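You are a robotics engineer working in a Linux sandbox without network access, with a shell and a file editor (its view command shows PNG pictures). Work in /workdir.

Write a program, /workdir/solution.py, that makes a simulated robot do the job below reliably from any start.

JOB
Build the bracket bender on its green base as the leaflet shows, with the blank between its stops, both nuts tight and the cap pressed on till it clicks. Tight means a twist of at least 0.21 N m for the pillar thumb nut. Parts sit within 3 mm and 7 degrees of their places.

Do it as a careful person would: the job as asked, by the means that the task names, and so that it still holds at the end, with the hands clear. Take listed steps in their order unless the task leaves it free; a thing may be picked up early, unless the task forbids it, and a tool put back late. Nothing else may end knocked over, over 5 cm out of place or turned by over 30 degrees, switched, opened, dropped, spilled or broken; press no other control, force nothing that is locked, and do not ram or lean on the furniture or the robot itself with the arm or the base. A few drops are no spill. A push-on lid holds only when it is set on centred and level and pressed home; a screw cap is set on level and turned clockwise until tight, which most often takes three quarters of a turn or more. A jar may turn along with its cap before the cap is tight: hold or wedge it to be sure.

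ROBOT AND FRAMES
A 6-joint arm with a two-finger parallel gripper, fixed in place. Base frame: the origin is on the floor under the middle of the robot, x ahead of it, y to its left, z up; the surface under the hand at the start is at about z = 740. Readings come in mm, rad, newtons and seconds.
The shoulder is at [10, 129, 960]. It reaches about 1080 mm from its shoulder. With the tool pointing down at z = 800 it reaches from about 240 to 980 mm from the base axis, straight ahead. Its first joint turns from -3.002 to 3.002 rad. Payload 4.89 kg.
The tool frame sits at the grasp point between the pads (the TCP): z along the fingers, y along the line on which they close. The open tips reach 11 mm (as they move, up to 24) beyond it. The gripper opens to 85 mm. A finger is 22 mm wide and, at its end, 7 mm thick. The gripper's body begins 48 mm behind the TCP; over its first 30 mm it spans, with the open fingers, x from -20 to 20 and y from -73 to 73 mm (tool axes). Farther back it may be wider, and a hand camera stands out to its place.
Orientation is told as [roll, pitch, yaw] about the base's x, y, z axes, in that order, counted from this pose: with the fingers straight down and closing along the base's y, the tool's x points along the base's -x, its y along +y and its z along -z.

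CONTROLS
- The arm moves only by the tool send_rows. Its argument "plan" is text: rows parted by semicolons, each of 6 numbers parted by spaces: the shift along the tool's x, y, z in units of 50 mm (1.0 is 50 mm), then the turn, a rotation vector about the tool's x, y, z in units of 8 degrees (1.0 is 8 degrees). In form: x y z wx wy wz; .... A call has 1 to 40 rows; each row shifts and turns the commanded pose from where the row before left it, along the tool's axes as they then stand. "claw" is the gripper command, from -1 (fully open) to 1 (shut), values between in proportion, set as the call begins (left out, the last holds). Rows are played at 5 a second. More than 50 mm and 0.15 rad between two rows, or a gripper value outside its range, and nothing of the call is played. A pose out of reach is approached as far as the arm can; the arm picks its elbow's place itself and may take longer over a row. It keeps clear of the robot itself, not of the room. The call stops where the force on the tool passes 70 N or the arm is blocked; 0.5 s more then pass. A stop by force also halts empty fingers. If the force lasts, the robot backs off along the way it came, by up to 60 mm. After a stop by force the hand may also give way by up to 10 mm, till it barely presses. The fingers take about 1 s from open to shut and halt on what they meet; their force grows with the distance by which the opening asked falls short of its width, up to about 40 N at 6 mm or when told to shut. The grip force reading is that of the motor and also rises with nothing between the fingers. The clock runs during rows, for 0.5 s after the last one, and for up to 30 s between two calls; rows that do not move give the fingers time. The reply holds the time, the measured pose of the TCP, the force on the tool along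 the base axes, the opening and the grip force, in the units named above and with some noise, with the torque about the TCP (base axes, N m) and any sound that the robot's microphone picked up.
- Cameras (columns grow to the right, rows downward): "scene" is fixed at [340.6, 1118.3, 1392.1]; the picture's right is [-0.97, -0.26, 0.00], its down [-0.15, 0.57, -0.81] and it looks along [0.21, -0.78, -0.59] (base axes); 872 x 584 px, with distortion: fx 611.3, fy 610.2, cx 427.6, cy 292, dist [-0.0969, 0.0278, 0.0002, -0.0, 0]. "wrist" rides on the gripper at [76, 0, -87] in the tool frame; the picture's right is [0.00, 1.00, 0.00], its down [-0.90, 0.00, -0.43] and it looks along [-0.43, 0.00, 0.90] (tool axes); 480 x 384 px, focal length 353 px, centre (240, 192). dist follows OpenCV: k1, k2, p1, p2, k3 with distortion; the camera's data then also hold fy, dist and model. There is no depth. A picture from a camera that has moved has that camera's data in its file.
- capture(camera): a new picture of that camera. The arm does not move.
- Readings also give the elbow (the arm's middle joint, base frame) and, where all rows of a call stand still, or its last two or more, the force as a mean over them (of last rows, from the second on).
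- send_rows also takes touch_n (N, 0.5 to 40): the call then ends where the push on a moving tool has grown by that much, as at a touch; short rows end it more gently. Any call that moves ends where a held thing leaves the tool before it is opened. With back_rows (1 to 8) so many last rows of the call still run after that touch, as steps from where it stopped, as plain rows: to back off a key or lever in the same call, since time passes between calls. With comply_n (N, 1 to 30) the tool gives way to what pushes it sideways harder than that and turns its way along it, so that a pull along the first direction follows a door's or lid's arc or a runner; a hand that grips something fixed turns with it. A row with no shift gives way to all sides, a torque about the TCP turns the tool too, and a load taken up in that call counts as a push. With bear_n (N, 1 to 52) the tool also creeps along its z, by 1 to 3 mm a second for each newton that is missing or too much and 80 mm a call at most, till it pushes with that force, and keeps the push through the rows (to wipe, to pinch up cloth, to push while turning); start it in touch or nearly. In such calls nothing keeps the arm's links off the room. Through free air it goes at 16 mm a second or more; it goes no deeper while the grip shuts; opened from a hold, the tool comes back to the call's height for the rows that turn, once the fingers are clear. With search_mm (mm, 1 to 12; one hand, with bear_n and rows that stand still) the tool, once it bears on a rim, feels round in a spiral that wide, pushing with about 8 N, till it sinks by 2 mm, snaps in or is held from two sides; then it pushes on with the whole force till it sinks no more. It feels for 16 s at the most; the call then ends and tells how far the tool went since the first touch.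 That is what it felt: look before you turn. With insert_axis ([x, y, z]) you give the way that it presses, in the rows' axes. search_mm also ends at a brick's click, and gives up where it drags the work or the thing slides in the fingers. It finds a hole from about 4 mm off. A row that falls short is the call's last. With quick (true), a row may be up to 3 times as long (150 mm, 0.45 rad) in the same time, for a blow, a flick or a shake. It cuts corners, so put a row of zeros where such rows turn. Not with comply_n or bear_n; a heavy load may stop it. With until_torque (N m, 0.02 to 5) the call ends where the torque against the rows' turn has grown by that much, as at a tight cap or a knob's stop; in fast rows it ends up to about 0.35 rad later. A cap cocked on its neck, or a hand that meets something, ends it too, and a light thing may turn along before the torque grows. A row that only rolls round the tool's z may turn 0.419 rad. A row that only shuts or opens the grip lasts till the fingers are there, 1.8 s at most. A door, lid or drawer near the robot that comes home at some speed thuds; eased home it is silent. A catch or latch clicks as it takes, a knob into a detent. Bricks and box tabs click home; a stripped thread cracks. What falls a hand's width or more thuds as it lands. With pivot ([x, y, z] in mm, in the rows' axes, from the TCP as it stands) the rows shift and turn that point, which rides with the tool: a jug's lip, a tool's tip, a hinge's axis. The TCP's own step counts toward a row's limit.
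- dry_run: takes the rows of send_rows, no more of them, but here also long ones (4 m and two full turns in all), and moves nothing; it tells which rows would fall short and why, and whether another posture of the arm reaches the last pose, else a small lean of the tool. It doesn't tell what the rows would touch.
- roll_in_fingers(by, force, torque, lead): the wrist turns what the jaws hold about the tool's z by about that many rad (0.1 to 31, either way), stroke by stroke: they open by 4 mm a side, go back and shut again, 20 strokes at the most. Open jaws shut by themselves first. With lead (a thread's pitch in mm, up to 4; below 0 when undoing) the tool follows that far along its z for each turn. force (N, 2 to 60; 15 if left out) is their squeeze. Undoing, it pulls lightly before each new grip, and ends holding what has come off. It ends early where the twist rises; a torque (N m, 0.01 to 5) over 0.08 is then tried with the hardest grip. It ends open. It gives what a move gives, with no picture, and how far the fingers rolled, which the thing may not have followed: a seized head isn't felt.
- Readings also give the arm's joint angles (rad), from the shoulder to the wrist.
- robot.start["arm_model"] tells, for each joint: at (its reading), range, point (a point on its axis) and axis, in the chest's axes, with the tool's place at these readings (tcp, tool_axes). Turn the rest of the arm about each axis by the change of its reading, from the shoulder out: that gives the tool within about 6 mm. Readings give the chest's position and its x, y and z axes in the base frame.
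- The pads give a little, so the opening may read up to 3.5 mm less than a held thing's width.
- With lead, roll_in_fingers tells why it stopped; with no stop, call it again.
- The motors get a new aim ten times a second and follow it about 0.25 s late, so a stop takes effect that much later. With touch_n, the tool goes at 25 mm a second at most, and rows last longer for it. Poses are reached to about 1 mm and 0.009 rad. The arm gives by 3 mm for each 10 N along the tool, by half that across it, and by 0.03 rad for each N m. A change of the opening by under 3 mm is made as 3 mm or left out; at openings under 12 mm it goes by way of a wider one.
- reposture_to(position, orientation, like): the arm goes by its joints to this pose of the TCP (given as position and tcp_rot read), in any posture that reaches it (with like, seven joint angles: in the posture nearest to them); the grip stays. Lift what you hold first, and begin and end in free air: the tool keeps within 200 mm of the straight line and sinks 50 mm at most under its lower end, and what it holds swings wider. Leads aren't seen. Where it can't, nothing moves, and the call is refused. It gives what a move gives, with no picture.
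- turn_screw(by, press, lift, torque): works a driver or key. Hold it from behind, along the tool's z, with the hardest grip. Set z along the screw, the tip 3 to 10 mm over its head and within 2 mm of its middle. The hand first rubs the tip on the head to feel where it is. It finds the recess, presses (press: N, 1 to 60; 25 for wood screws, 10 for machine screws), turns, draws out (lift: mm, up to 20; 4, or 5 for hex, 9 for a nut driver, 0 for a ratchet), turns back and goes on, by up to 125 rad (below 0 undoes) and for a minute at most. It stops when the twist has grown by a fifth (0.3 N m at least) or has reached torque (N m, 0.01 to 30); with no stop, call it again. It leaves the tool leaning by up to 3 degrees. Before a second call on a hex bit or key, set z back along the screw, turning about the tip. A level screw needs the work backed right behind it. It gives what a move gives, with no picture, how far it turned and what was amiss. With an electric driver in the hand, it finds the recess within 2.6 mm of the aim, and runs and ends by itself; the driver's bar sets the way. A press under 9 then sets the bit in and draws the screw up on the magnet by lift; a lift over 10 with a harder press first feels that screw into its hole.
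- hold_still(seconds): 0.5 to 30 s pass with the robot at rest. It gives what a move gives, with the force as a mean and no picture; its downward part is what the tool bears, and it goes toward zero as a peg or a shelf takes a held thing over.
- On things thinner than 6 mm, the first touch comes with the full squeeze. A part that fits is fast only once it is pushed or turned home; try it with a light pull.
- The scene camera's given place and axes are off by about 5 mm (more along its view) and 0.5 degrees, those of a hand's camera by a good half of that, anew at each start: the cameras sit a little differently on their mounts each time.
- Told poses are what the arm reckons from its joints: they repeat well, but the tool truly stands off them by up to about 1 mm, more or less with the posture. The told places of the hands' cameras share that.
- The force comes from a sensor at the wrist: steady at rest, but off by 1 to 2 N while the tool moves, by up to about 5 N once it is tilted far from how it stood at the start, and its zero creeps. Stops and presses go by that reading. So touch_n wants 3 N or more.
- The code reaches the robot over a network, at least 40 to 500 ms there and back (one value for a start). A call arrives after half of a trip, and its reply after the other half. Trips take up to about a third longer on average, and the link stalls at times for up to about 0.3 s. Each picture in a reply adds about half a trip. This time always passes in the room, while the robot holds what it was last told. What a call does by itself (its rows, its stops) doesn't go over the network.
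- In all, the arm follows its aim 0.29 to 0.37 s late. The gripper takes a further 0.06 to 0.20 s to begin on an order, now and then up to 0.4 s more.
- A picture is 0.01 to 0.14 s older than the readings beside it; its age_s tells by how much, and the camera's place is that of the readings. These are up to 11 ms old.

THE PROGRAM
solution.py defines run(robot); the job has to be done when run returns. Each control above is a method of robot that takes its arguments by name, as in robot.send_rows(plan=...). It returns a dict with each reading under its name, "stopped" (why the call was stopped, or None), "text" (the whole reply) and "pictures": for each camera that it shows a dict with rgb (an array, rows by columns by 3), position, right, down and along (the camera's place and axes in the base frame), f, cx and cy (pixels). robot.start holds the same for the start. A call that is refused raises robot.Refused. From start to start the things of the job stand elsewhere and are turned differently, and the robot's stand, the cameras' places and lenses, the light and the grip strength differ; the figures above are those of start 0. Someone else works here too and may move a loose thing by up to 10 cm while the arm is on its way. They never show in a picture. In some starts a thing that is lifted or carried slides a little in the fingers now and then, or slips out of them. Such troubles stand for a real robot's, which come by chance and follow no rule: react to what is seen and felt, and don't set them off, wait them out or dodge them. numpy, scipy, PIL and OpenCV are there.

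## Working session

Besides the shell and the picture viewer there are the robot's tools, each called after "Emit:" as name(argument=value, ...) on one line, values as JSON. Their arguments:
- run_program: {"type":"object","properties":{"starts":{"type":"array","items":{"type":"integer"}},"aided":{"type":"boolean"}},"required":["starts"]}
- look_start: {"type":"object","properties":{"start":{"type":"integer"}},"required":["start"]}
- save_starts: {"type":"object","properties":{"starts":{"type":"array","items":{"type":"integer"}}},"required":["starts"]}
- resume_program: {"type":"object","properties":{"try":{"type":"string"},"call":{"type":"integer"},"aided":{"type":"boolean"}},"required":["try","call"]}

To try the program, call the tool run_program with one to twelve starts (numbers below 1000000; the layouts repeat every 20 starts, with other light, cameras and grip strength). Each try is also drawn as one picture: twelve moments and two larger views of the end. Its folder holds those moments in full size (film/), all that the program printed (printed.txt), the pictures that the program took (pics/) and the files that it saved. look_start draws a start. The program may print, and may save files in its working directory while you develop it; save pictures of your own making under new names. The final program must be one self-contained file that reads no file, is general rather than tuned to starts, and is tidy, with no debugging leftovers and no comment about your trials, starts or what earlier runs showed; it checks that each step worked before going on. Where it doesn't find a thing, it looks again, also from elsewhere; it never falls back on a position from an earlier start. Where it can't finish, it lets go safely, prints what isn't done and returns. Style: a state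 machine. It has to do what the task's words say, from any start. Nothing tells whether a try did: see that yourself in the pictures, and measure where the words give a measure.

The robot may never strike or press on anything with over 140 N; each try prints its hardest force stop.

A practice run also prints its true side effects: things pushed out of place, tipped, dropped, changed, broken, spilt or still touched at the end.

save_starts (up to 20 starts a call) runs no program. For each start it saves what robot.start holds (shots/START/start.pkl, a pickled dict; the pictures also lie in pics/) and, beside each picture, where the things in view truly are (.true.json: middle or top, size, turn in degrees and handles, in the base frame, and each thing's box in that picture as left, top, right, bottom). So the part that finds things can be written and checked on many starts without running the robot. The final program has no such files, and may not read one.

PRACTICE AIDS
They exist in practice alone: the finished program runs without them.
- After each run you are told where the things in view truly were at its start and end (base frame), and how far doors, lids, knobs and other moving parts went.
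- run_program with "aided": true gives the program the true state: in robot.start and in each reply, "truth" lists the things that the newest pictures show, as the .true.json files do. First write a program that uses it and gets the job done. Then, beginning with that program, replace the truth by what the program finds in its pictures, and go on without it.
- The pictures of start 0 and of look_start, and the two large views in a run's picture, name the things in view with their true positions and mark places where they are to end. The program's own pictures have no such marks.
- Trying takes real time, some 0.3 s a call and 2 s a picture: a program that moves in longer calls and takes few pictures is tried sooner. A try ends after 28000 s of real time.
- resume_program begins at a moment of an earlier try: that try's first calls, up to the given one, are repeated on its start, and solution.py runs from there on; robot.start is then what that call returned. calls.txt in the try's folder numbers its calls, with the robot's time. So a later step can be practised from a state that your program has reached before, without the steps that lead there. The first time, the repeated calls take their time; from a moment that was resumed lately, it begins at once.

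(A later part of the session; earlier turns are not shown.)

```bash
cd /workdir; awk '/CHOOSE.*washer/{p=1} p' runs/015_start22/log.txt | grep -v -E '\[v[0-9]+ scan' | head -95 | cut -c1-330
```

```text
CHOOSE t=681 cpu=30 call=281 washer -90.00
  plan washer (598.3 8.9 758.7) L0.0 Y-89.6 tilt 0.00 slant None open 42 room 12.00 lean 0.00 short 0.00 load [ 0.    0.   23.82]
AIM t=681 cpu=30 call=281 washer -90.00
  aim washer (598.3 9.2 758.7) L0.0 Y-89.6 0.80 (-0.31 0.02 -0.00 | 0.0 -0.0 -0.0)
  [v057 aim]
TAKE t=686 cpu=30 call=283 washer -90.00
  at (-0.37 0.51 0.84 | -0.3 0.2 0.0) 42.40
  shut 27.60 28.50 [0.1, 0.7, 1.0]
  lifted 27.60 [1.4, -0.1, 0.3] [0.02, 0.19, 0.0]
BRING t=696 cpu=30 call=287 washer -90.00
  load * 0.71 [-0.48  0.03 -0.25] [0. 0. 0.] 27.20
  load   0.76 [-0.19  0.02 -1.06] [ 0.   -0.01  0.  ] 27.20
  load   0.80 [-2.34  0.1   1.86] [ 0.01 -3.96  0.  ] 27.20
  [v058 load]
  guide base 0.39 (-0.20 0.04 0.00 | -0.0 -0.0 -0.1)
INSERT t=701 cpu=31 call=289 washer -90.00
  start False (0.17 -0.10 -0.17 | -0.3 0.1 -0.1)
  bottom False [-0.03  0.15  0.76] 0.53 [0.0, 0.2, 2.7]
RELEASE t=710 cpu=31 call=292 washer -90.00
CHECK t=713 cpu=31 call=294 washer -90.00
  guide base 0.43 (-0.27 -0.11 -0.00 | -0.0 -0.0 0.0)
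  check 0.81 (-0.15 0.10 0.01 | -0.0 -0.0 0.0) raised 0.84 (0.01 0.08 -0.10 | -0.2 -2.4 0.0)
  [v059 check]
CHOOSE t=715 cpu=31 call=296 washer 90.00
  plan washer (526.6 8.9 758.4) L0.0 Y-90.8 tilt 0.00 slant None open 42 room 12.00 lean 0.00 short 0.00 load [ 0.   -0.   23.82]
AIM t=715 cpu=31 call=296 washer 90.00
  aim washer (526.7 8.9 758.4) L0.0 Y-90.8 0.81 (-0.03 0.17 0.00 | 0.0 -0.0 -0.0)
  [v060 aim]
TAKE t=720 cpu=31 call=298 washer 90.00
  at (0.17 0.51 -0.58 | -0.3 0.2 -0.1) 42.40
  shut 27.20 29.00 [0.8, 0.2, 0.7]
  lifted 27.20 [0.4, -1.0, 0.0] [0.16, 0.05, -0.04]
BRING t=730 cpu=31 call=302 washer 90.00
  load * 0.75 [-0.34 -0.03 -0.23] [ 0.   -0.01 -0.  ] 27.20
  load   0.76 [-0.02 -0.06 -0.94] [ 0. -0. -0.] 27.20
  load   0.78 [-2.03 -0.13  1.75] [-0.   -3.34 -0.  ] 27.20
  [v061 load]
  guide base 0.22 (0.08 -0.36 0.00 | -0.0 -0.0 0.3)
INSERT t=736 cpu=31 call=304 washer 90.00
  start False (0.20 0.05 0.20 | -0.1 -0.3 -0.1)
  bottom False [ 0.59  0.28 -0.3 ] 0.00 [4.4, 0.0, 4.1]
RELEASE t=745 cpu=31 call=307 washer 90.00
CHECK t=748 cpu=31 call=309 washer 90.00
  guide base 0.22 (0.59 -0.08 0.00 | -0.0 -0.0 0.1)
  check 0.50 (0.19 -0.20 0.07 | -0.0 -0.0 -0.0) raised 0.76 (0.08 -0.14 7.13 | -0.7 1.2 0.0)
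  [v062 check]
  check 0.37 (0.28 -0.09 -0.03 | 0.0 0.0 0.0) raised 0.38 (0.22 -0.02 4.90 | 0.4 0.6 0.0)
  [v063 check]
CHOOSE t=761 cpu=32 call=315 nut -90.00
  plan nut (598.6 -47.3 757.2) L0.0 Y-89.1 tilt 0.00 slant None open 42 room 12.00 lean 0.00 short 0.00 load [ 0.    0.   29.77]
AIM t=761 cpu=32 call=315 nut -90.00
  aim nut (598.4 -47.0 757.2) L0.0 Y-89.0 0.75 (-0.27 -0.14 -0.00 | -0.0 -0.0 0.0)
  [v064 aim]
TAKE t=767 cpu=32 call=317 nut -90.00
  at (0.53 0.15 -0.43 | 0.2 -0.2 -0.3) 42.40
  shut 27.60 28.90 [0.6, 0.3, -0.1]
  lifted 27.60 [1.0, 0.0, 0.1] [0.01, 0.12, -0.02]
BRING t=778 cpu=32 call=321 nut -90.00
  load * 0.64 [-0.07 -0.14 -0.07] [-0.01 -0.   -0.  ] 27.60
  load   0.64 [ 0.02 -0.14 -0.22] [-0.01 -0.   -0.  ] 27.60
  load   0.63 [-0.84 -0.18  0.82] [-0.   -0.81  0.  ] 27.60
  [v065 load]
  guide base 0.23 (0.37 -0.01 0.00 | 0.0 0.0 -0.3)
INSERT t=783 cpu=32 call=323 nut -90.00
  start False (-0.46 -0.69 -0.19 | 0.2 0.1 0.1)
  bottom True [0.   0.6  6.68] 0.00 [0.3, -0.6, 0.1]
TIGHTEN t=791 cpu=32 call=326 nut -90.00
  roll [-3.46 -3.11  7.99] 0.00 {'stopped': 'the grip shut on nothing', 'time_s': 812.4, 'ft_force': [0.5, 0.3, 0.6], 'mean force': [0.52, 0.21, 0.04], 'ft_torque': [-0.02, 0.05, -0.01], 'width': 0.0, 'grip_force': 22.1, 'fingers rolled': 2.618, 'strokes': 2}
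RELEASE t=812 cpu=32 call=327 nut -90.00
CHECK t=815 cpu=32 call=329 nut -90.00
  guide base 0.21 (-0.51 -0.80 0.00 | 0.0 -0.0 0.0)
  check 0.11 (-0.01 -0.01 -0.00 | 0.0 0.0 0.0) raised 0.15 (-0.06 -1.16 47.44 | -1.3 -0.6 0.0)
  [v066 check]
  check 0.08 (0.00 0.09 0.07 | -0.0 -0.0 -0.0) raised 0.12 (-0.14 -0.83 46.57 | 0.6 -0.3 -0.0)
  [v067 check]
TROUBLE the nut is not in its place
RECOVER t=828 cpu=32 call=335 nut -90.00
CHOOSE t=831 cpu=32 call=337 nut -90.00
HUNT t=831 cpu=32 call=337 nut -90.00
  found nut (601.7 328.3 771.6) L90.0 Y-84.5 0.59
CHOOSE t=852 cpu=38 call=349 nut -90.00
  plan nut (526.6 -47.3 757.2) L0.0 Y-88.7 tilt 0.00 slant None open 42 room 12.00 lean 0.00 short 0.00 load [ 0.   -0.   29.77]
AIM t=852 cpu=38 call=349 nut -90.00
  aim nut (526.3 -47.0 757.2) L0.0 Y-88.7 0.73 (-0.32 -0.28 -0.00 | 0.0 0.0 0.0)
  [v074 aim]
TAKE t=863 cpu=38 call=351 nut -90.00
  at (0.60 -0.38 -1.30 | -0.3 -0.1 -0.1) 42.00
  shut 27.20 28.60 [0.5, 0.0, 0.7]
  lifted 27.20 [0.5, 1.1, -0.9] [-0.13, 0.06, -0.03]
BRING t=874 cpu=38 call=355 nut -90.00
  load * 0.60 [-0.59 -0.07 -0.3 ] [ 0.    0.01 -0.  ] 27.20
  load   0.58 [-0.22 -0.07 -0.94] [-0.    0.01 -0.  ] 27.20
  load   0.61 [-1.28 -0.11  0.47] [ 0.01 -0.37  0.  ] 27.20
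  [v075 load]
  guide base 0.06 (0.13 -0.88 0.02 | -0.0 0.0 -0.2)
```

```bash
cd /workdir; for s in 23 25; do echo == $s; grep -B14 -A3 -m1 TROUBLE runs/015_start$s/log.txt | cut -c1-200; done; grep -H -E 'SEARCH|bottom|pads' runs/015_start2[235]/log.txt | cut -c10-130
```

```text
== 23
  [v061 load]
  guide base 0.19 (-0.37 0.38 0.00 | -0.0 -0.0 0.0)
INSERT t=691 cpu=28 call=303 washer 90.00
  start False (0.01 -0.36 -0.01 | -0.0 -0.1 -0.2)
  bottom True [ 0.13 -0.46 14.5 ] 0.00 [1.5, -1.2, 0.4]
  bear [0.6, -0.5, 1.5] {'stopped': 'stopped in row 5: it sank and bears again, or is held from two sides; the commanded pose is now the measured one', 'the tool went since the first touch': [-0.3, 0.
  SEARCH [-0.18 -0.37  0.11]
RELEASE t=706 cpu=28 call=308 washer 90.00
CHECK t=709 cpu=28 call=310 washer 90.00
  guide base 0.17 (0.17 0.06 0.00 | 0.0 0.0 0.0)
  check 0.17 (-0.07 -0.10 -0.05 | 0.0 0.0 0.0) raised 0.31 (-0.05 -0.10 10.51 | -0.5 3.0 -0.0)
  [v062 check]
  check 0.25 (0.10 0.02 -0.05 | 0.0 -0.0 0.0) raised 0.22 (-0.12 0.14 16.81 | 0.4 0.9 -0.0)
  [v063 check]
TROUBLE the washer is not in its place
RECOVER t=720 cpu=28 call=316 washer 90.00
CHOOSE t=722 cpu=28 call=318 washer 90.00
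HUNT t=722 cpu=28 call=318 washer 90.00
== 25
TAKE t=772 cpu=28 call=305 washer 90.00
  at (-0.20 0.49 0.43 | -0.4 -0.2 -0.0) 41.50
  shut 28.10 21.60 [-0.3, 0.6, 3.2]
  lifted 28.10 [0.2, 0.6, -0.5] [-0.05, 0.02, -0.02]
BRING t=783 cpu=28 call=309 washer 90.00
  load * 0.76 [ 0.17 -0.04  0.15] [ 0.   -0.01 -0.  ] 28.10
  load   0.75 [ 0.26 -0.04  0.  ] [ 0. -0. -0.] 28.10
  load   0.64 [-1.7  -0.14  2.17] [ 0.   -0.02 -0.  ] 28.10
  [v065 load]
  guide base 0.16 (0.22 -0.09 -0.00 | -0.0 0.0 -0.0)
INSERT t=788 cpu=28 call=311 washer 90.00
  start False (-0.62 -0.40 -0.04 | 0.1 0.3 0.0)
  bottom False [-0.31 -0.23  1.83] 0.50 [1.0, 0.3, 0.9]
RELEASE t=797 cpu=28 call=314 washer 90.00
TROUBLE the arm did not arrive (out of reach)
RECOVER t=800 cpu=28 call=316 washer 90.00
CHOOSE t=803 cpu=28 call=318 washer 90.00
HUNT t=803 cpu=28 call=318 washer 90.00
start22/log.txt:  pads (-0.29 1.12 -0.12 | 0.0 0.0 -0.2) 0.85
start22/log.txt:  bottom False [0.08 0.43 0.08] 0.00 [-0.8, -1.6, 7.6]
start22/log.txt:  bottom False [ 0.07 -0.07 -0.29] 0.00 [-0.7, -0.5, 4.1]
start22/log.txt:  bottom False [-0.58 -0.39  0.51] 0.00 [0.4, -0.7, 2.9]
start22/log.txt:  bottom False [-0.18 -0.37 -0.08] 0.00 [-0.9, -0.5, 4.9]
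start22/log.txt:  bottom False [-0.07  0.37 -0.52] 0.00 [0.4, -0.1, 3.9]
start22/log.txt:  bottom False [ 0.5  -0.68 -0.11] 0.00 [0.2, 0.0, 3.3]
start22/log.txt:  bottom False [ 0.19  0.13 24.95] 23.58 [0.6, 0.6, -0.2]
start22/log.txt:  bottom False [ 0.52  0.18 24.59] 24.21 [0.7, -0.7, -0.2]
start22/log.txt:  bottom True [-0.26 -0.1   0.48] 0.00 [0.8, -0.2, 0.4]
start22/log.txt:  bottom True [0.79 0.32 0.78] 0.00 [0.3, 0.8, 1.7]
start22/log.txt:  bottom False [ 0.05 -0.05  0.41] 0.00 [-2.0, -0.8, 3.4]
start22/log.txt:  bottom False [-0.09  0.06  0.36] 0.00 [-0.7, -0.3, 5.0]
start22/log.txt:  bottom False [-0.22 -0.1   0.36] 0.00 [0.2, 0.2, 4.4]
start22/log.txt:  bottom False [-0.24  0.47  1.29] 0.00 [-1.0, -1.4, 4.3]
start22/log.txt:  bottom False [-0.03  0.15  0.76] 0.53 [0.0, 0.2, 2.7]
start22/log.txt:  bottom False [ 0.59  0.28 -0.3 ] 0.00 [4.4, 0.0, 4.1]
start22/log.txt:  bottom True [0.   0.6  6.68] 0.00 [0.3, -0.6, 0.1]
start22/log.txt:  bottom False [-0.57  0.82 -4.42] 0.00 [0.6, 0.5, -0.7]
start23/log.txt:  pads (-1.50 -0.12 -0.95 | -0.0 -0.0 0.2) 0.84
start23/log.txt:  bottom False [ 0.08 -0.1   0.54] 0.00 [-1.0, -0.3, 5.9]
start23/log.txt:  bottom False [-0.18  0.2   0.22] 0.00 [-1.0, -0.3, 6.9]
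start23/log.txt:  bottom True [ 0.51 -0.21  0.4 ] 0.00 [-0.2, 0.1, -2.8]
start23/log.txt:  bottom False [ 0.   -0.05  0.45] 0.00 [-1.2, -0.6, 5.1]
start23/log.txt:  bottom True [ 0.1  -0.03  0.39] 0.00 [0.4, -0.2, -0.5]
start23/log.txt:  bottom False [-0.68  0.16  1.26] 0.50 [0.7, 0.5, 2.9]
start23/log.txt:  bottom False [-0.03 -0.26 24.33] 23.44 [0.0, -0.3, -0.1]
start23/log.txt:  bottom False [ 0.12 -0.24 24.62] 24.05 [-0.3, -0.8, 0.1]
start23/log.txt:  bottom True [ 0.07 -0.14  0.66] 0.00 [0.6, -0.5, 0.9]
start23/log.txt:  bottom False [ 0.1  -0.35 -0.05] 0.00 [-1.5, -0.2, 5.1]
start23/log.txt:  bottom True [ 0.07 -0.48  1.59] 0.00 [-0.4, -0.8, -2.3]
start23/log.txt:  bottom True [ 0.21 -0.22  0.6 ] 0.00 [-0.2, -0.3, 1.1]
start23/log.txt:  bottom True [-0.19  0.29  1.02] 0.00 [-0.1, -0.8, 1.0]
start23/log.txt:  bottom True [0.19 0.32 1.95] 0.00 [0.5, -0.8, -2.5]
start23/log.txt:  bottom False [ 0.29 -0.27  0.38] 0.00 [-1.0, -0.6, 5.8]
start23/log.txt:  bottom True [ 0.13 -0.46 14.5 ] 0.00 [1.5, -1.2, 0.4]
start23/log.txt:  SEARCH [-0.18 -0.37  0.11]
start25/log.txt:  pads (1.32 0.22 -0.77 | 0.0 0.0 0.0) 0.84
start25/log.txt:  bottom False [-0.19  0.14  0.22] 0.00 [-1.0, -0.7, 6.9]
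start25/log.txt:  bottom False [-0.19 -0.03  1.  ] 0.00 [-1.5, 0.0, 7.3]
start25/log.txt:  bottom True [-0.2  -0.14  0.81] 0.00 [-0.2, -0.3, -2.3]
start25/log.txt:  bottom False [-0.39  0.65  1.76] 0.00 [-1.8, 0.3, 5.9]
start25/log.txt:  bottom True [ 0.58  0.4  -0.07] 0.00 [-0.1, -0.1, 1.3]
start25/log.txt:  bottom False [ 0.71  0.3  -0.43] 0.00 [0.3, 1.1, 3.4]
start25/log.txt:  bottom False [ 0.36  0.33 24.19] 24.06 [-0.9, -0.1, 0.6]
start25/log.txt:  bottom False [ 0.2  -0.28 23.29] 23.35 [-0.6, 1.0, -0.4]
start25/log.txt:  bottom False [0.73 0.11 0.67] 0.00 [-1.9, 0.8, 5.0]
start25/log.txt:  bottom True [0.03 0.34 1.04] 0.00 [-0.2, -0.1, 0.4]
start25/log.txt:  bottom False [-0.1  -0.33  1.4 ] 0.00 [-2.1, 0.1, 4.0]
start25/log.txt:  bottom True [-0.05 -0.16  0.85] 0.00 [-0.7, 0.2, 0.2]
start25/log.txt:  bottom True [ 0.27 -0.1   0.95] 0.00 [0.4, 0.5, 0.7]
start25/log.txt:  bottom True [-0.17  0.08 35.05] 0.00 [0.0, 1.0, -2.7]
start25/log.txt:  SEARCH [-0.66  2.47  3.27]
start25/log.txt:  bottom False [ 0.17 -0.37  0.38] 0.50 [0.2, 0.8, 2.3]
start25/log.txt:  bottom False [-0.31 -0.23  1.83] 0.50 [1.0, 0.3, 0.9]
```

```bash
cd /workdir; wc -l src/*.py; cat build.sh
```

```text
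   81 src/00_head.py
   64 src/05_dev.py
  195 src/10_shapes.py
  120 src/20_kit.py
  119 src/30_view.py
  261 src/40_find.py
  130 src/50_arm.py
  165 src/60_bench.py
  147 src/70_grips.py
  344 src/80_build.py
 1626 total
#!/bin/bash
# ./build.sh [dev [folder call state] | final]
cd /workdir; cat src/[0-9]*.py > tmp/bb.py
if [ "$1" = dev ]; then cp tmp/bb.py solution.py; if [ -n "$2" ]; then sed -i "s/^RESUME = None/RESUME = ('$2', $3, '$4')/" solution.py; fi; fi
if [ "$1" = final ]; then grep -v '# dev$' tmp/bb.py > tmp/final.py; fi
```

```bash
cd /workdir; cat src/00_head.py src/05_dev.py src/10_shapes.py src/20_kit.py
```

```text
"""Builds the bracket bender as its leaflet shows.

Units are mm, rad and N. A pose is a 4 x 4 matrix in the robot's base frame.
Things are found by laying the edges of their drawings over the pictures.
"""
import collections
import copy
import functools
import itertools

import cv2
import numpy as np
from scipy.optimize import least_squares
from scipy.spatial.transform import Rotation

cv2.setNumThreads(1)

# ---------------------------------------------------------------- geometry

UP = np.array([0.0, 0.0, 1.0])
DOWN = np.diag([-1.0, 1.0, -1.0, 1.0])


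def shift(x=0.0, y=0.0, z=0.0):
    pose = np.eye(4)
    pose[:3, 3] = x, y, z
    return pose


def turn(x=0.0, y=0.0, z=0.0):
    """The pose of a turn by this rotation vector."""
    pose = np.eye(4)
    pose[:3, :3] = cv2.Rodrigues(np.array([x, y, z], float))[0]
    return pose


def inverse(pose):
    back = np.eye(4)
    back[:3, :3] = pose[:3, :3].T
    back[:3, 3] = -pose[:3, :3].T @ pose[:3, 3]
    return back


def carry(pose, points):
    return np.asarray(points) @ pose[:3, :3].T + pose[:3, 3]


def rotvec(pose):
    return Rotation.from_matrix(pose[:3, :3]).as_rotvec()


def unit(v):
    return v / (np.linalg.norm(v, axis=-1, keepdims=True) + 1e-12)


def wrap(angle, period=2 * np.pi):
    return (angle + period / 2) % period - period / 2


def heading(pose, axis=0):
    return np.arctan2(pose[1, axis], pose[0, axis])


def lean(pose):
    """The angle between a pose's z axis and the vertical."""
    return np.arccos(np.clip(pose[2, 2], -1, 1))


def apart(a, b):
    """The level distance between two poses."""
    return np.linalg.norm(a[:2, 3] - b[:2, 3])


def nudged(pose, step, about):
    """The pose after a shift and a turn about a point, both along the base axes."""
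    return shift(*(about + step[:3])) @ turn(*step[3:]) @ shift(*-about) @ pose


def hand_down(x, y, z, yaw=0.0):
    return shift(x, y, z) @ turn(z=yaw) @ DOWN

import os, time, pickle, traceback  # dev
np.set_printoptions(precision=2, suppress=True, linewidth=200)  # dev
LOG = {"file": None, "n": 0, "calls": 0}  # dev
def log(*a):  # dev
    line = " ".join("%.2f" % x if isinstance(x, (float, np.floating)) else str(x) for x in a)  # dev
    (LOG["file"].write(line + "\n"), LOG["file"].flush()) if LOG["file"] else print(line)  # dev
def ps(t):  # dev
    p = t.pose  # dev
    return '%s (%.1f %.1f %.1f) L%.1f Y%.1f' % (t.kind.name if t.kind else '', *t.middle, np.degrees(lean(p)), np.degrees(heading(p, 0 if abs(p[2, 2]) > .9 else 2)))  # dev
def dp(a, b):  # dev
    d = inverse(a) @ b  # dev
    return '(%.2f %.2f %.2f | %.1f %.1f %.1f)' % (*d[:3, 3], *np.degrees(rotvec(d)))  # dev
def keep(name, view, things, **more):  # dev
    if LOG["file"]:  # dev
        LOG["n"] += 1  # dev
        d = dict(jpg=cv2.imencode(".png", view.rgb)[1], lens=view.lens, pose=view.pose, tool=view.tool, screens=[s.pose for s in view.screens], things=[(t.kind.name, t.pose) for t in things], **more)  # dev
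        pickle.dump(d, open("v%03d_%s.pkl" % (LOG["n"], name), "wb"))  # dev
        log("  [v%03d %s]" % (LOG["n"], name))  # dev
def plain(x):  # dev
    if isinstance(x, Thing): return ("T", x.kind.name, x.pose, id(x))  # dev
    if isinstance(x, Kind): return ("K", x.name)  # dev
    if isinstance(x, Grip): return ("G", tuple(x))  # dev
    if isinstance(x, Step): return ("S", STEPS.index(x))  # dev
    if isinstance(x, list): return ("L", [plain(v) for v in x])  # dev
    return ("V", x)  # dev
def unplain(x, memo):  # dev
    kinds = {k.name: k for k in globals().values() if isinstance(k, Kind)}  # dev
    if x[0] == "T": return memo.setdefault(x[3], kinds[x[1]].at(x[2]))  # dev
    if x[0] == "K": return kinds[x[1]]  # dev
    if x[0] == "G": return Grip(*x[1])  # dev
    if x[0] == "S": return STEPS[x[1]]  # dev
    if x[0] == "L": return [unplain(v, memo) for v in x[1]]  # dev
    return x[1]  # dev
def snapshot(builder, state):  # dev
    skip = ("robot", "arm", "bench", "planner")  # dev
    d = [{k: plain(v) for k, v in vars(o).items() if k not in skip} for o in (builder, builder.bench)] + [{"offset": plain(builder.arm.offset)}]  # dev
    with open("states.pkl", "ab") as f: pickle.dump((LOG["calls"], state.__name__, d), f)  # dev
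def restore(robot):  # dev
    LOG["file"] = open("log.txt", "w")  # dev
    for name in ("send_rows", "capture", "dry_run", "roll_in_fingers", "hold_still"):  # dev
        def counted(f=getattr(robot, name), name=name, **k):  # dev
            LOG["calls"] += 1  # dev
            r = f(**k)  # dev
            with open("calls.pkl", "ab") as out: pickle.dump((LOG["calls"], name, k, {a: (b if a != "pictures" else {c: {e: g for e, g in d.items() if e != "rgb"} for c, d in b.items()}) for a, b in r.items() if a != "truth"}), out)  # dev
            if name != "capture" and name != "dry_run":  # dev
                with open("replies.txt", "a") as out: out.write("%d %s %s\n   %s\n" % (LOG["calls"], name, {a: (b if a != "plan" else b.count(";") + 1) for a, b in k.items()}, r["text"].split("truth")[0].replace("\n", " | ")[:900]))  # dev
            return r  # dev
        setattr(robot, name, counted)  # dev
    if RESUME:  # dev
        folder, call, name = RESUME  # dev
        first = pickle.load(open("/workdir/runs/%s/first.pkl" % folder, "rb"))  # dev
        for k in first: robot.start.setdefault(k, first[k])  # dev
        with open("/workdir/runs/%s/states.pkl" % folder, "rb") as f:  # dev
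            while True:  # dev
                n, state, d = pickle.load(f)  # dev
                if n == call and state == name: break  # dev
        builder, memo = Builder(robot), {}  # dev
        LOG["calls"] = call  # dev
        for o, dd in zip((builder, builder.bench, builder.arm), d):  # dev
            for k, v in dd.items(): setattr(o, k, unplain(v, memo))  # dev
        builder.arm.aim = builder.arm.pose  # dev
    pickle.dump({k: v for k, v in robot.start.items() if k != "pictures"}, open("first.pkl", "wb"))  # dev
    if RESUME: return builder, getattr(builder, name)  # dev
RESUME = None  # dev

# ---------------------------------------------------------------- shapes

class Round:
    """An upright cylinder or cone frustum."""

    def __init__(self, radius, z0, z1, top=None, x=0.0, y=0.0):
        self.r0, self.r1 = radius, radius if top is None else top
        self.z0, self.z1, self.x, self.y = z0, z1, x, y

    def distance(self, p):
        z = p[..., 2]
        radius = self.r0
        if self.r1 != self.r0:
            radius = np.interp(z, (self.z0, self.z1), (self.r0, self.r1))
        side = np.hypot(p[..., 0] - self.x, p[..., 1] - self.y) - radius
        return np.maximum(side, np.maximum(self.z0 - z, z - self.z1))

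    def rim(self, radius, z, count):
        a = np.arange(count) * 2 * np.pi / count
        return (np.c_[self.x + radius * np.cos(a), self.y + radius * np.sin(a), np.full(count, z)],
                np.c_[-np.sin(a), np.cos(a), np.zeros(count)] * np.pi * radius / count)

    def edges(self):
        return [self.rim(r, z, int(14 + 2 * r)) for r, z in ((self.r0, self.z0), (self.r1, self.z1))]

    def outline(self, eye):
        """Points on the two lines along which the wall turns away from the eye."""
        dx, dy = eye[0] - self.x, eye[1] - self.y
        far = np.hypot(dx, dy)
        if self.r0 != self.r1 or far < 1.05 * self.r0 or self.z1 - self.z0 < 3:
            return np.zeros((0, 3))
        z = spread(self.z0, self.z1, 2.0)
        a = np.repeat(np.arctan2(dy, dx) + np.arccos(self.r0 / far) * np.array([-1, 1]), len(z))
        return np.c_[self.x + self.r0 * np.cos(a), self.y + self.r0 * np.sin(a), np.tile(z, 2)]

    def skin(self):
        count = int(8 + self.r0)
        rings = [(np.interp(z, (self.z0, self.z1), (self.r0, self.r1)), z) for z in spread(self.z0, self.z1, 5.0)]
        for radius, z in ((self.r0, self.z0), (self.r1, self.z1)):
            rings += [(r, z) for r in spread(0, radius, 2.5)]
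        return np.vstack([self.rim(r, z, count)[0] for r, z in rings])


class Prism:
    """An upright prism over a convex outline, given anticlockwise; it tapers if its top has another outline."""

    def __init__(self, corners, z0, z1, top=None):
        self.z0, self.z1 = z0, z1
        self.foot, self.top = (np.array([[*q, z] for q in ring], float)
                               for ring, z in ((corners, z0), (top or corners, z1)))
        self.normals = unit(np.cross(np.roll(self.foot, -1, 0) - self.foot, self.top - self.foot))
        self.offsets = (self.normals * self.foot).sum(1)

    def distance(self, p):
        far = np.maximum(self.z0 - p[..., 2], p[..., 2] - self.z1)
        for normal, offset in zip(self.normals, self.offsets):
            far = np.maximum(far, p @ normal - offset)
        return far

    def edges(self):
        found = []
        for starts, ends in ((self.foot, np.roll(self.foot, -1, 0)), (self.top, np.roll(self.top, -1, 0)),
                             (self.foot, self.top)):
            for a, b in zip(starts, ends):
                length = np.linalg.norm(b - a)
                if length > 3:
                    s = spread(0, length, 2.0 + length / 50)
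                    found.append((a + np.outer(s, unit(b - a)), np.tile(s[0] * unit(b - a), (len(s), 1))))
        return found

    def outline(self, eye):
        return np.zeros((0, 3))

    def skin(self):
        low, high = self.foot.min(0), self.foot.max(0)
        gap = 3.0 + (high - low).max() / 20
        points = list(itertools.product(spread(low[0], high[0], gap), spread(low[1], high[1], gap), (self.z0, self.z1)))
        for share in spread(0, 1, gap / (self.z1 - self.z0)):
            ring = self.foot + share * (self.top - self.foot)
            for a, b in zip(ring, np.roll(ring, -1, 0)):
                points += [a + s * unit(b - a) for s in spread(0, np.linalg.norm(b - a), gap)]
        return np.array(points)


def spread(low, high, gap):
    """The middles of about gap-long pieces of a range."""
    count = max(1, int(round((high - low) / gap)))
    return low + (np.arange(count) + 0.5) * (high - low) / count


def block(x0, x1, y0, y1, z0, z1):
    return Prism([(x0, y0), (x1, y0), (x1, y1), (x0, y1)], z0, z1)


def slab(length, width, z0, z1, top=None):
    """A block round the z axis; it tapers if its top has another length and width."""
    foot, top = ([(-x / 2, -y / 2), (x / 2, -y / 2), (x / 2, y / 2), (-x / 2, y / 2)]
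                 for x, y in ((length, width), top or (length, width)))
    return Prism(foot, z0, z1, top)


def turned(profile, x=0.0, y=0.0):
    """The frusta of a lathe part whose (radius, height) corners are listed from the foot up."""
    return [Round(r0, z0, z1, r1, x, y) for (r0, z0), (r1, z1) in zip(profile, profile[1:]) if z1 > z0]


class Shape:
    """Solids less cuts, with sample points on its creases and on its skin."""

    def __init__(self, solids, cuts=()):
        self.solids, self.cuts = list(solids), list(cuts)
        pieces = self.solids + self.cuts
        points, tangents = map(np.vstack, zip(*(edge for piece in pieces for edge in piece.edges())))
        first = np.unique(np.round(points, 2) + 0.0, axis=0, return_index=True)[1]
        points, tangents = points[first], tangents[first]
        u = unit(np.cross(tangents, [0.31, 0.52, 0.8]))
        v = np.cross(unit(tangents), u)
        a = np.linspace(0, 2 * np.pi, 48, endpoint=False)[:, None, None]
        filled = (self.distance(points + 0.15 * (u * np.cos(a) + v * np.sin(a))) < 0).mean(0)
        crease = (filled > 0.1) & (filled < 0.9) & (abs(filled - 0.5) > 0.07)
        self.points, self.tangents = points[crease], tangents[crease]
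        skin = np.vstack([piece.skin() for piece in self.solids])
        around = self.distance(skin + 0.2 * np.vstack([np.eye(3), -np.eye(3)])[:, None])
        self.skin = skin[(around.max(0) > 0) & (around.min(0) < 0)]
        self.hull = np.vstack([self.points, self.skin])
        self.low, self.high = self.hull.min(0), self.hull.max(0)
        self.middle = (self.low + self.high) / 2
        self.size = np.linalg.norm(self.hull - self.middle, axis=1).max()

    def distance(self, p):
        """About how far the points lie outside the shape; below zero inside."""
        far = self.solids[0].distance(p)
        for solid in self.solids[1:]:
            far = np.minimum(far, solid.distance(p))
        for cut in self.cuts:
            far = np.maximum(far, -cut.distance(p))
        return far

    def hides(self, points, eye):
        """Which of the points this shape hides from the eye (all in the shape's own frame)."""
        rays = unit(eye - points)
        with np.errstate(divide="ignore", invalid="ignore"):
            a, b = (self.low - points) / rays, (self.high - points) / rays
        enter = np.maximum(np.nanmax(np.minimum(a, b), 1), 0.5)
        leave = np.minimum(np.nanmin(np.maximum(a, b), 1), np.linalg.norm(eye - points, axis=1))
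        hidden = np.zeros(len(points), bool)
        crossing = leave > enter
        if crossing.any():
            share = np.linspace(0.01, 1, 20)[:, None] ** 1.6
            depth = enter[crossing] + share * (leave - enter)[crossing]
            hidden[crossing] = (self.distance(points[crossing] + depth[..., None] * rays[crossing]) < -0.04).any(0)
        return hidden

    def edges(self, eye):
        """The creases and outlines that face the eye, as the middles and the halves of short strokes."""
        outline = np.vstack([solid.outline(eye) for solid in self.solids])
        outline = outline[self.distance(outline) > -0.05]
        points = np.vstack([self.points, outline])
        tangents = np.vstack([self.tangents, np.tile(UP, (len(outline), 1))])
        seen = ~self.hides(points, eye)
        return points[seen], tangents[seen]


class Thing:
    """A shape at a pose."""

    def __init__(self, shape, pose, kind=None):
        self.shape, self.pose, self.kind = shape, pose, kind

    def at(self, pose):
        return Thing(self.shape, pose, self.kind)

    @property
    def middle(self):
        return carry(self.pose, self.shape.middle)

    @property
    def hull(self):
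        return carry(self.pose, self.shape.hull)

    def distance(self, points):
        return self.shape.distance(carry(inverse(self.pose), points))

    def near(self, point, radius):
        local = carry(inverse(self.pose), point)
        return np.linalg.norm(local - np.clip(local, self.shape.low, self.shape.high)) < radius

    def sunk_in(self, others):
        """The share of this thing's skin that lies inside other things."""
        points, inside = self.hull, False
        for other in others:
            if other.near(self.middle, self.shape.size):
                inside = inside | (other.distance(points) < -2)
        return np.mean(inside)

# ---------------------------------------------------------------- drawings

TABLE_Z = 740.0
BOARD_TOP = 8.8
PILLAR_X, DOWEL_X, STOP_X = 90.0, 40.0, 61.4
SHOULDER, PILLAR_TOP = 70.0, 90.0
BOTH = (-1, 1)
LARGE = 30.0  # the size from which a part has edges enough to be told at a glance


class Kind:
    """A kind of thing: its drawing, its colour, and how it rests and is held.

    band: the heights between which the pads hold it; widths: its width along its y and x;
    period: the turn after which it looks the same; rests: the leans at which it can lie.
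    """

    def __init__(self, name, colour, shape, band=None, widths=(), period=0.0, rests=(0,), offsets=(0,)):
        self.name, self.colour, self.shape = name, colour, shape
        self.band, self.widths, self.period, self.rests = band, widths, period, np.radians(rests)
        self.offsets, self.height = offsets, shape.high[2]

    def at(self, pose):
        return Thing(self.shape, pose, self)


def ring(outer, bore, height):
    return Shape([Round(outer, 0, height)], [Round(bore, 0, height)])


def pillar(x):
    return turned([(6.9, 0), (6.9, SHOULDER - 1.6), (5.8, SHOULDER), (4, SHOULDER),
                   (4, PILLAR_TOP - 1.2), (3, PILLAR_TOP)], x)


def board(*fixtures):
    return [slab(250, 230, 0, BOARD_TOP), block(-125, 125, 107, 115, BOARD_TOP, 24), *fixtures]


def peg(x, y, radius, height):
    return Round(radius, BOARD_TOP, BOARD_TOP + height, x=x, y=y)


BASE = Kind("base", "green",
            Shape([slab(229.6, 91.8, -18, 0), *pillar(-PILLAR_X), *pillar(PILLAR_X)],
                  [Round(4.1, -12, 0, x=s * DOWEL_X) for s in BOTH]), period=np.pi)
DIE_BOARD = Kind("die board", "wood", Shape(
    board(block(-2, 54, -88, -66, BOARD_TOP, 23), block(66, 116, -88, -66, BOARD_TOP, 21.3),
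          block(14, 22, -22, 18, BOARD_TOP, 20.8), block(74, 82, -22, 18, BOARD_TOP, 20.8),
          peg(-98, -62.5, 10.5, 8), peg(-46, -62.5, 10.5, 8), peg(-85, 7, 5.5, 11), peg(-85, 65, 5.5, 11)),
    [Round(r, BOARD_TOP, 23, x=x, y=-77) for r, x in ((4.4, 9), (4.4, 43), (3.5, 76), (3.5, 106))]),
    period=2 * np.pi)
PUNCH_BOARD = Kind("punch board", "wood", Shape(
    board(block(-60, -51, 41, 102, BOARD_TOP, 16.8), block(51, 60, 41, 102, BOARD_TOP, 16.8),
          peg(-14, -75, 6, 11), peg(-14, -3, 6, 11), peg(42, -75, 9, 8), peg(42, -3, 9, 8))), period=2 * np.pi)
LEAFLET = Kind("leaflet", "steel", Shape([slab(297, 418, 0, 2)]), period=np.pi, rests=[-62])

DOWEL = Kind("dowel", "steel", Shape(turned([(2.9, 0), (4, 1.4), (4, 28.6), (2.9, 30)])),
             (17, 30), [8], rests=[0, 90])
DIE = Kind("die", "steel",
           Shape([slab(136, 56, 0, 24)],
                 [slab(32.4, 56, 8.8, 24, (42.8, 56))] + [Round(4.3, 0, 24, x=s * DOWEL_X) for s in BOTH]
                 + [Round(3.1, 11, 24, x=s * STOP_X) for s in BOTH]),
           (9, 24), [56], np.pi, offsets=(-28, 28))
STOP = Kind("stop", "brass", Shape(turned([(1.8, 0), (3, 1.5), (3, 12), (3.9, 12), (3.9, 25.2), (2.8, 27)])),
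            (15, 27), [7.8], rests=[0, 90, 180])
BLANK = Kind("blank", "steel",
             Shape([Prism([(57, -23.6), (57, 23.6), (16, 27), (-16, 27),
                           (-57, 23.6), (-57, -23.6), (-16, -27), (16, -27)], 0, 1.5)],
                   [block(s * 15 - 0.3, s * 15 + 0.3, -27, 27, 1.2, 1.5) for s in BOTH]),
             (-5, 1.5), [54], np.pi)
SEAT = Kind("spring seat", "dark", ring(15.9, 7.6, 4.8), (-1.5, 4.8), [32])
SPRING = Kind("spring", "red",
              Shape(turned([(13.3, 0), (14.4, 1.2), (14.4, 43.4), (13.3, 44.6)]), [Round(7.4, 0, 44.6)]),
              (28, 44.6), [28.8], rests=[0, 90])
PLATE = Kind("plate", "brass",
             Shape([slab(219.8, 54, 0, 11.8)], [slab(29.4, 32.2, 0, 11.8)]
                   + [Round(11.3, 0, 11.8, x=s * PILLAR_X) for s in BOTH]),
             (-1, 11.8), [54], np.pi)
BUSH = Kind("bush", "brass",
            Shape(turned([(9.3, 0), (10.8, 2.2), (10.8, 12), (15, 12), (15, 19.5)]), [Round(7.2, 0, 19.5)]),
            (13, 19.5), [30], rests=[0, 66, 180])
PUNCH = Kind("punch", "dark",
             Shape([slab(24, 27, 0, 2.5, (28.8, 31.6)), slab(28.8, 31.6, 2.5, 33), slab(43.8, 35.6, 33, 42.2),
                    *turned([(6.8, 42.2), (6.8, 52.6), (5.6, 54)])]),
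             (34.2, 42.2), [35.6, 43.8], np.pi, rests=[0, 82])
WASHER = Kind("washer", "steel", ring(13.9, 4.3, 3.6), (0, 3.6), [28])
NUT = Kind("nut", "dark", Shape([Round(10.5, 0, 4.5), Round(13.8, 4.5, 17.5)], [Round(4.1, 0, 17.5)]),
           (6, 17.5), [28], rests=[0, 90, 180])
CAP = Kind("cap", "dark", Shape(turned([(14.8, 0), (14.8, 17), (9, 20.5)]), [Round(7, 0, 12)]),
           (4, 17), [29.6], rests=[0, 90, 180])

# Where each board offers its parts: the foot's place in the board's frame.
HOMES = {
    DIE_BOARD: [(DIE, 48, 66, BOARD_TOP), (BLANK, 48, -2, 20.8), (SEAT, -98, -62.5, 16.8), (SEAT, -46, -62.5, 16.8),
                (SPRING, -85, 7, BOARD_TOP), (SPRING, -85, 65, BOARD_TOP), (STOP, 76, -77, 9.4), (STOP, 106, -77, 9.4),
                (DOWEL, 9, -77, 9.2), (DOWEL, 43, -77, 9.2)],
    PUNCH_BOARD: [(PLATE, 0, 71.5, 16.8), (WASHER, 42, -75, 16.8), (WASHER, 42, -3, 16.8),
                  (PUNCH, -85, -3, BOARD_TOP), (BUSH, -14, -75, BOARD_TOP), (BUSH, -14, -3, BOARD_TOP),
                  (NUT, 98, -75, BOARD_TOP), (NUT, 98, -3, BOARD_TOP), (CAP, -85, -75, BOARD_TOP)],
}

# The hand, in the tool frame; a finger's frame is at its tip, on the pad's face.
FINGER = Shape([block(-11, 11, 0, 7, -37, 0), block(-8, 8, 7, 13.5, -37, -7),
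                block(-14, 14, 0, 16, -60, -35), block(-14, 14, 16, 40, -75, -41)])
PALM = Shape([slab(40, 128, -100, -48), Round(39, -200, -92), block(-55, -30, -22, 22, -127, -86),
              block(35, 100, -14, 14, -135, -86)])
OPEN_PADS = Shape([block(10.7, 11, 44.15, 49.4, -26.4, 7.6), block(10.7, 11, -49.4, -44.15, -26.4, 7.6)])
EYE, GAZE = np.array([76, 0, -87]), np.array([-0.36, 0, 0.933])


def tip_reach(width):
    """How far the finger tips stand beyond the TCP at this opening."""
    return np.interp(width, [0, 9, 17, 30, 42.5, 64, 85.3], [24.4, 24.7, 24.7, 23.9, 22.9, 18.4, 11.1])


def finger_poses(width):
    return [turn(z=side) @ shift(0, width / 2, tip_reach(width)) for side in (0, np.pi)]
```

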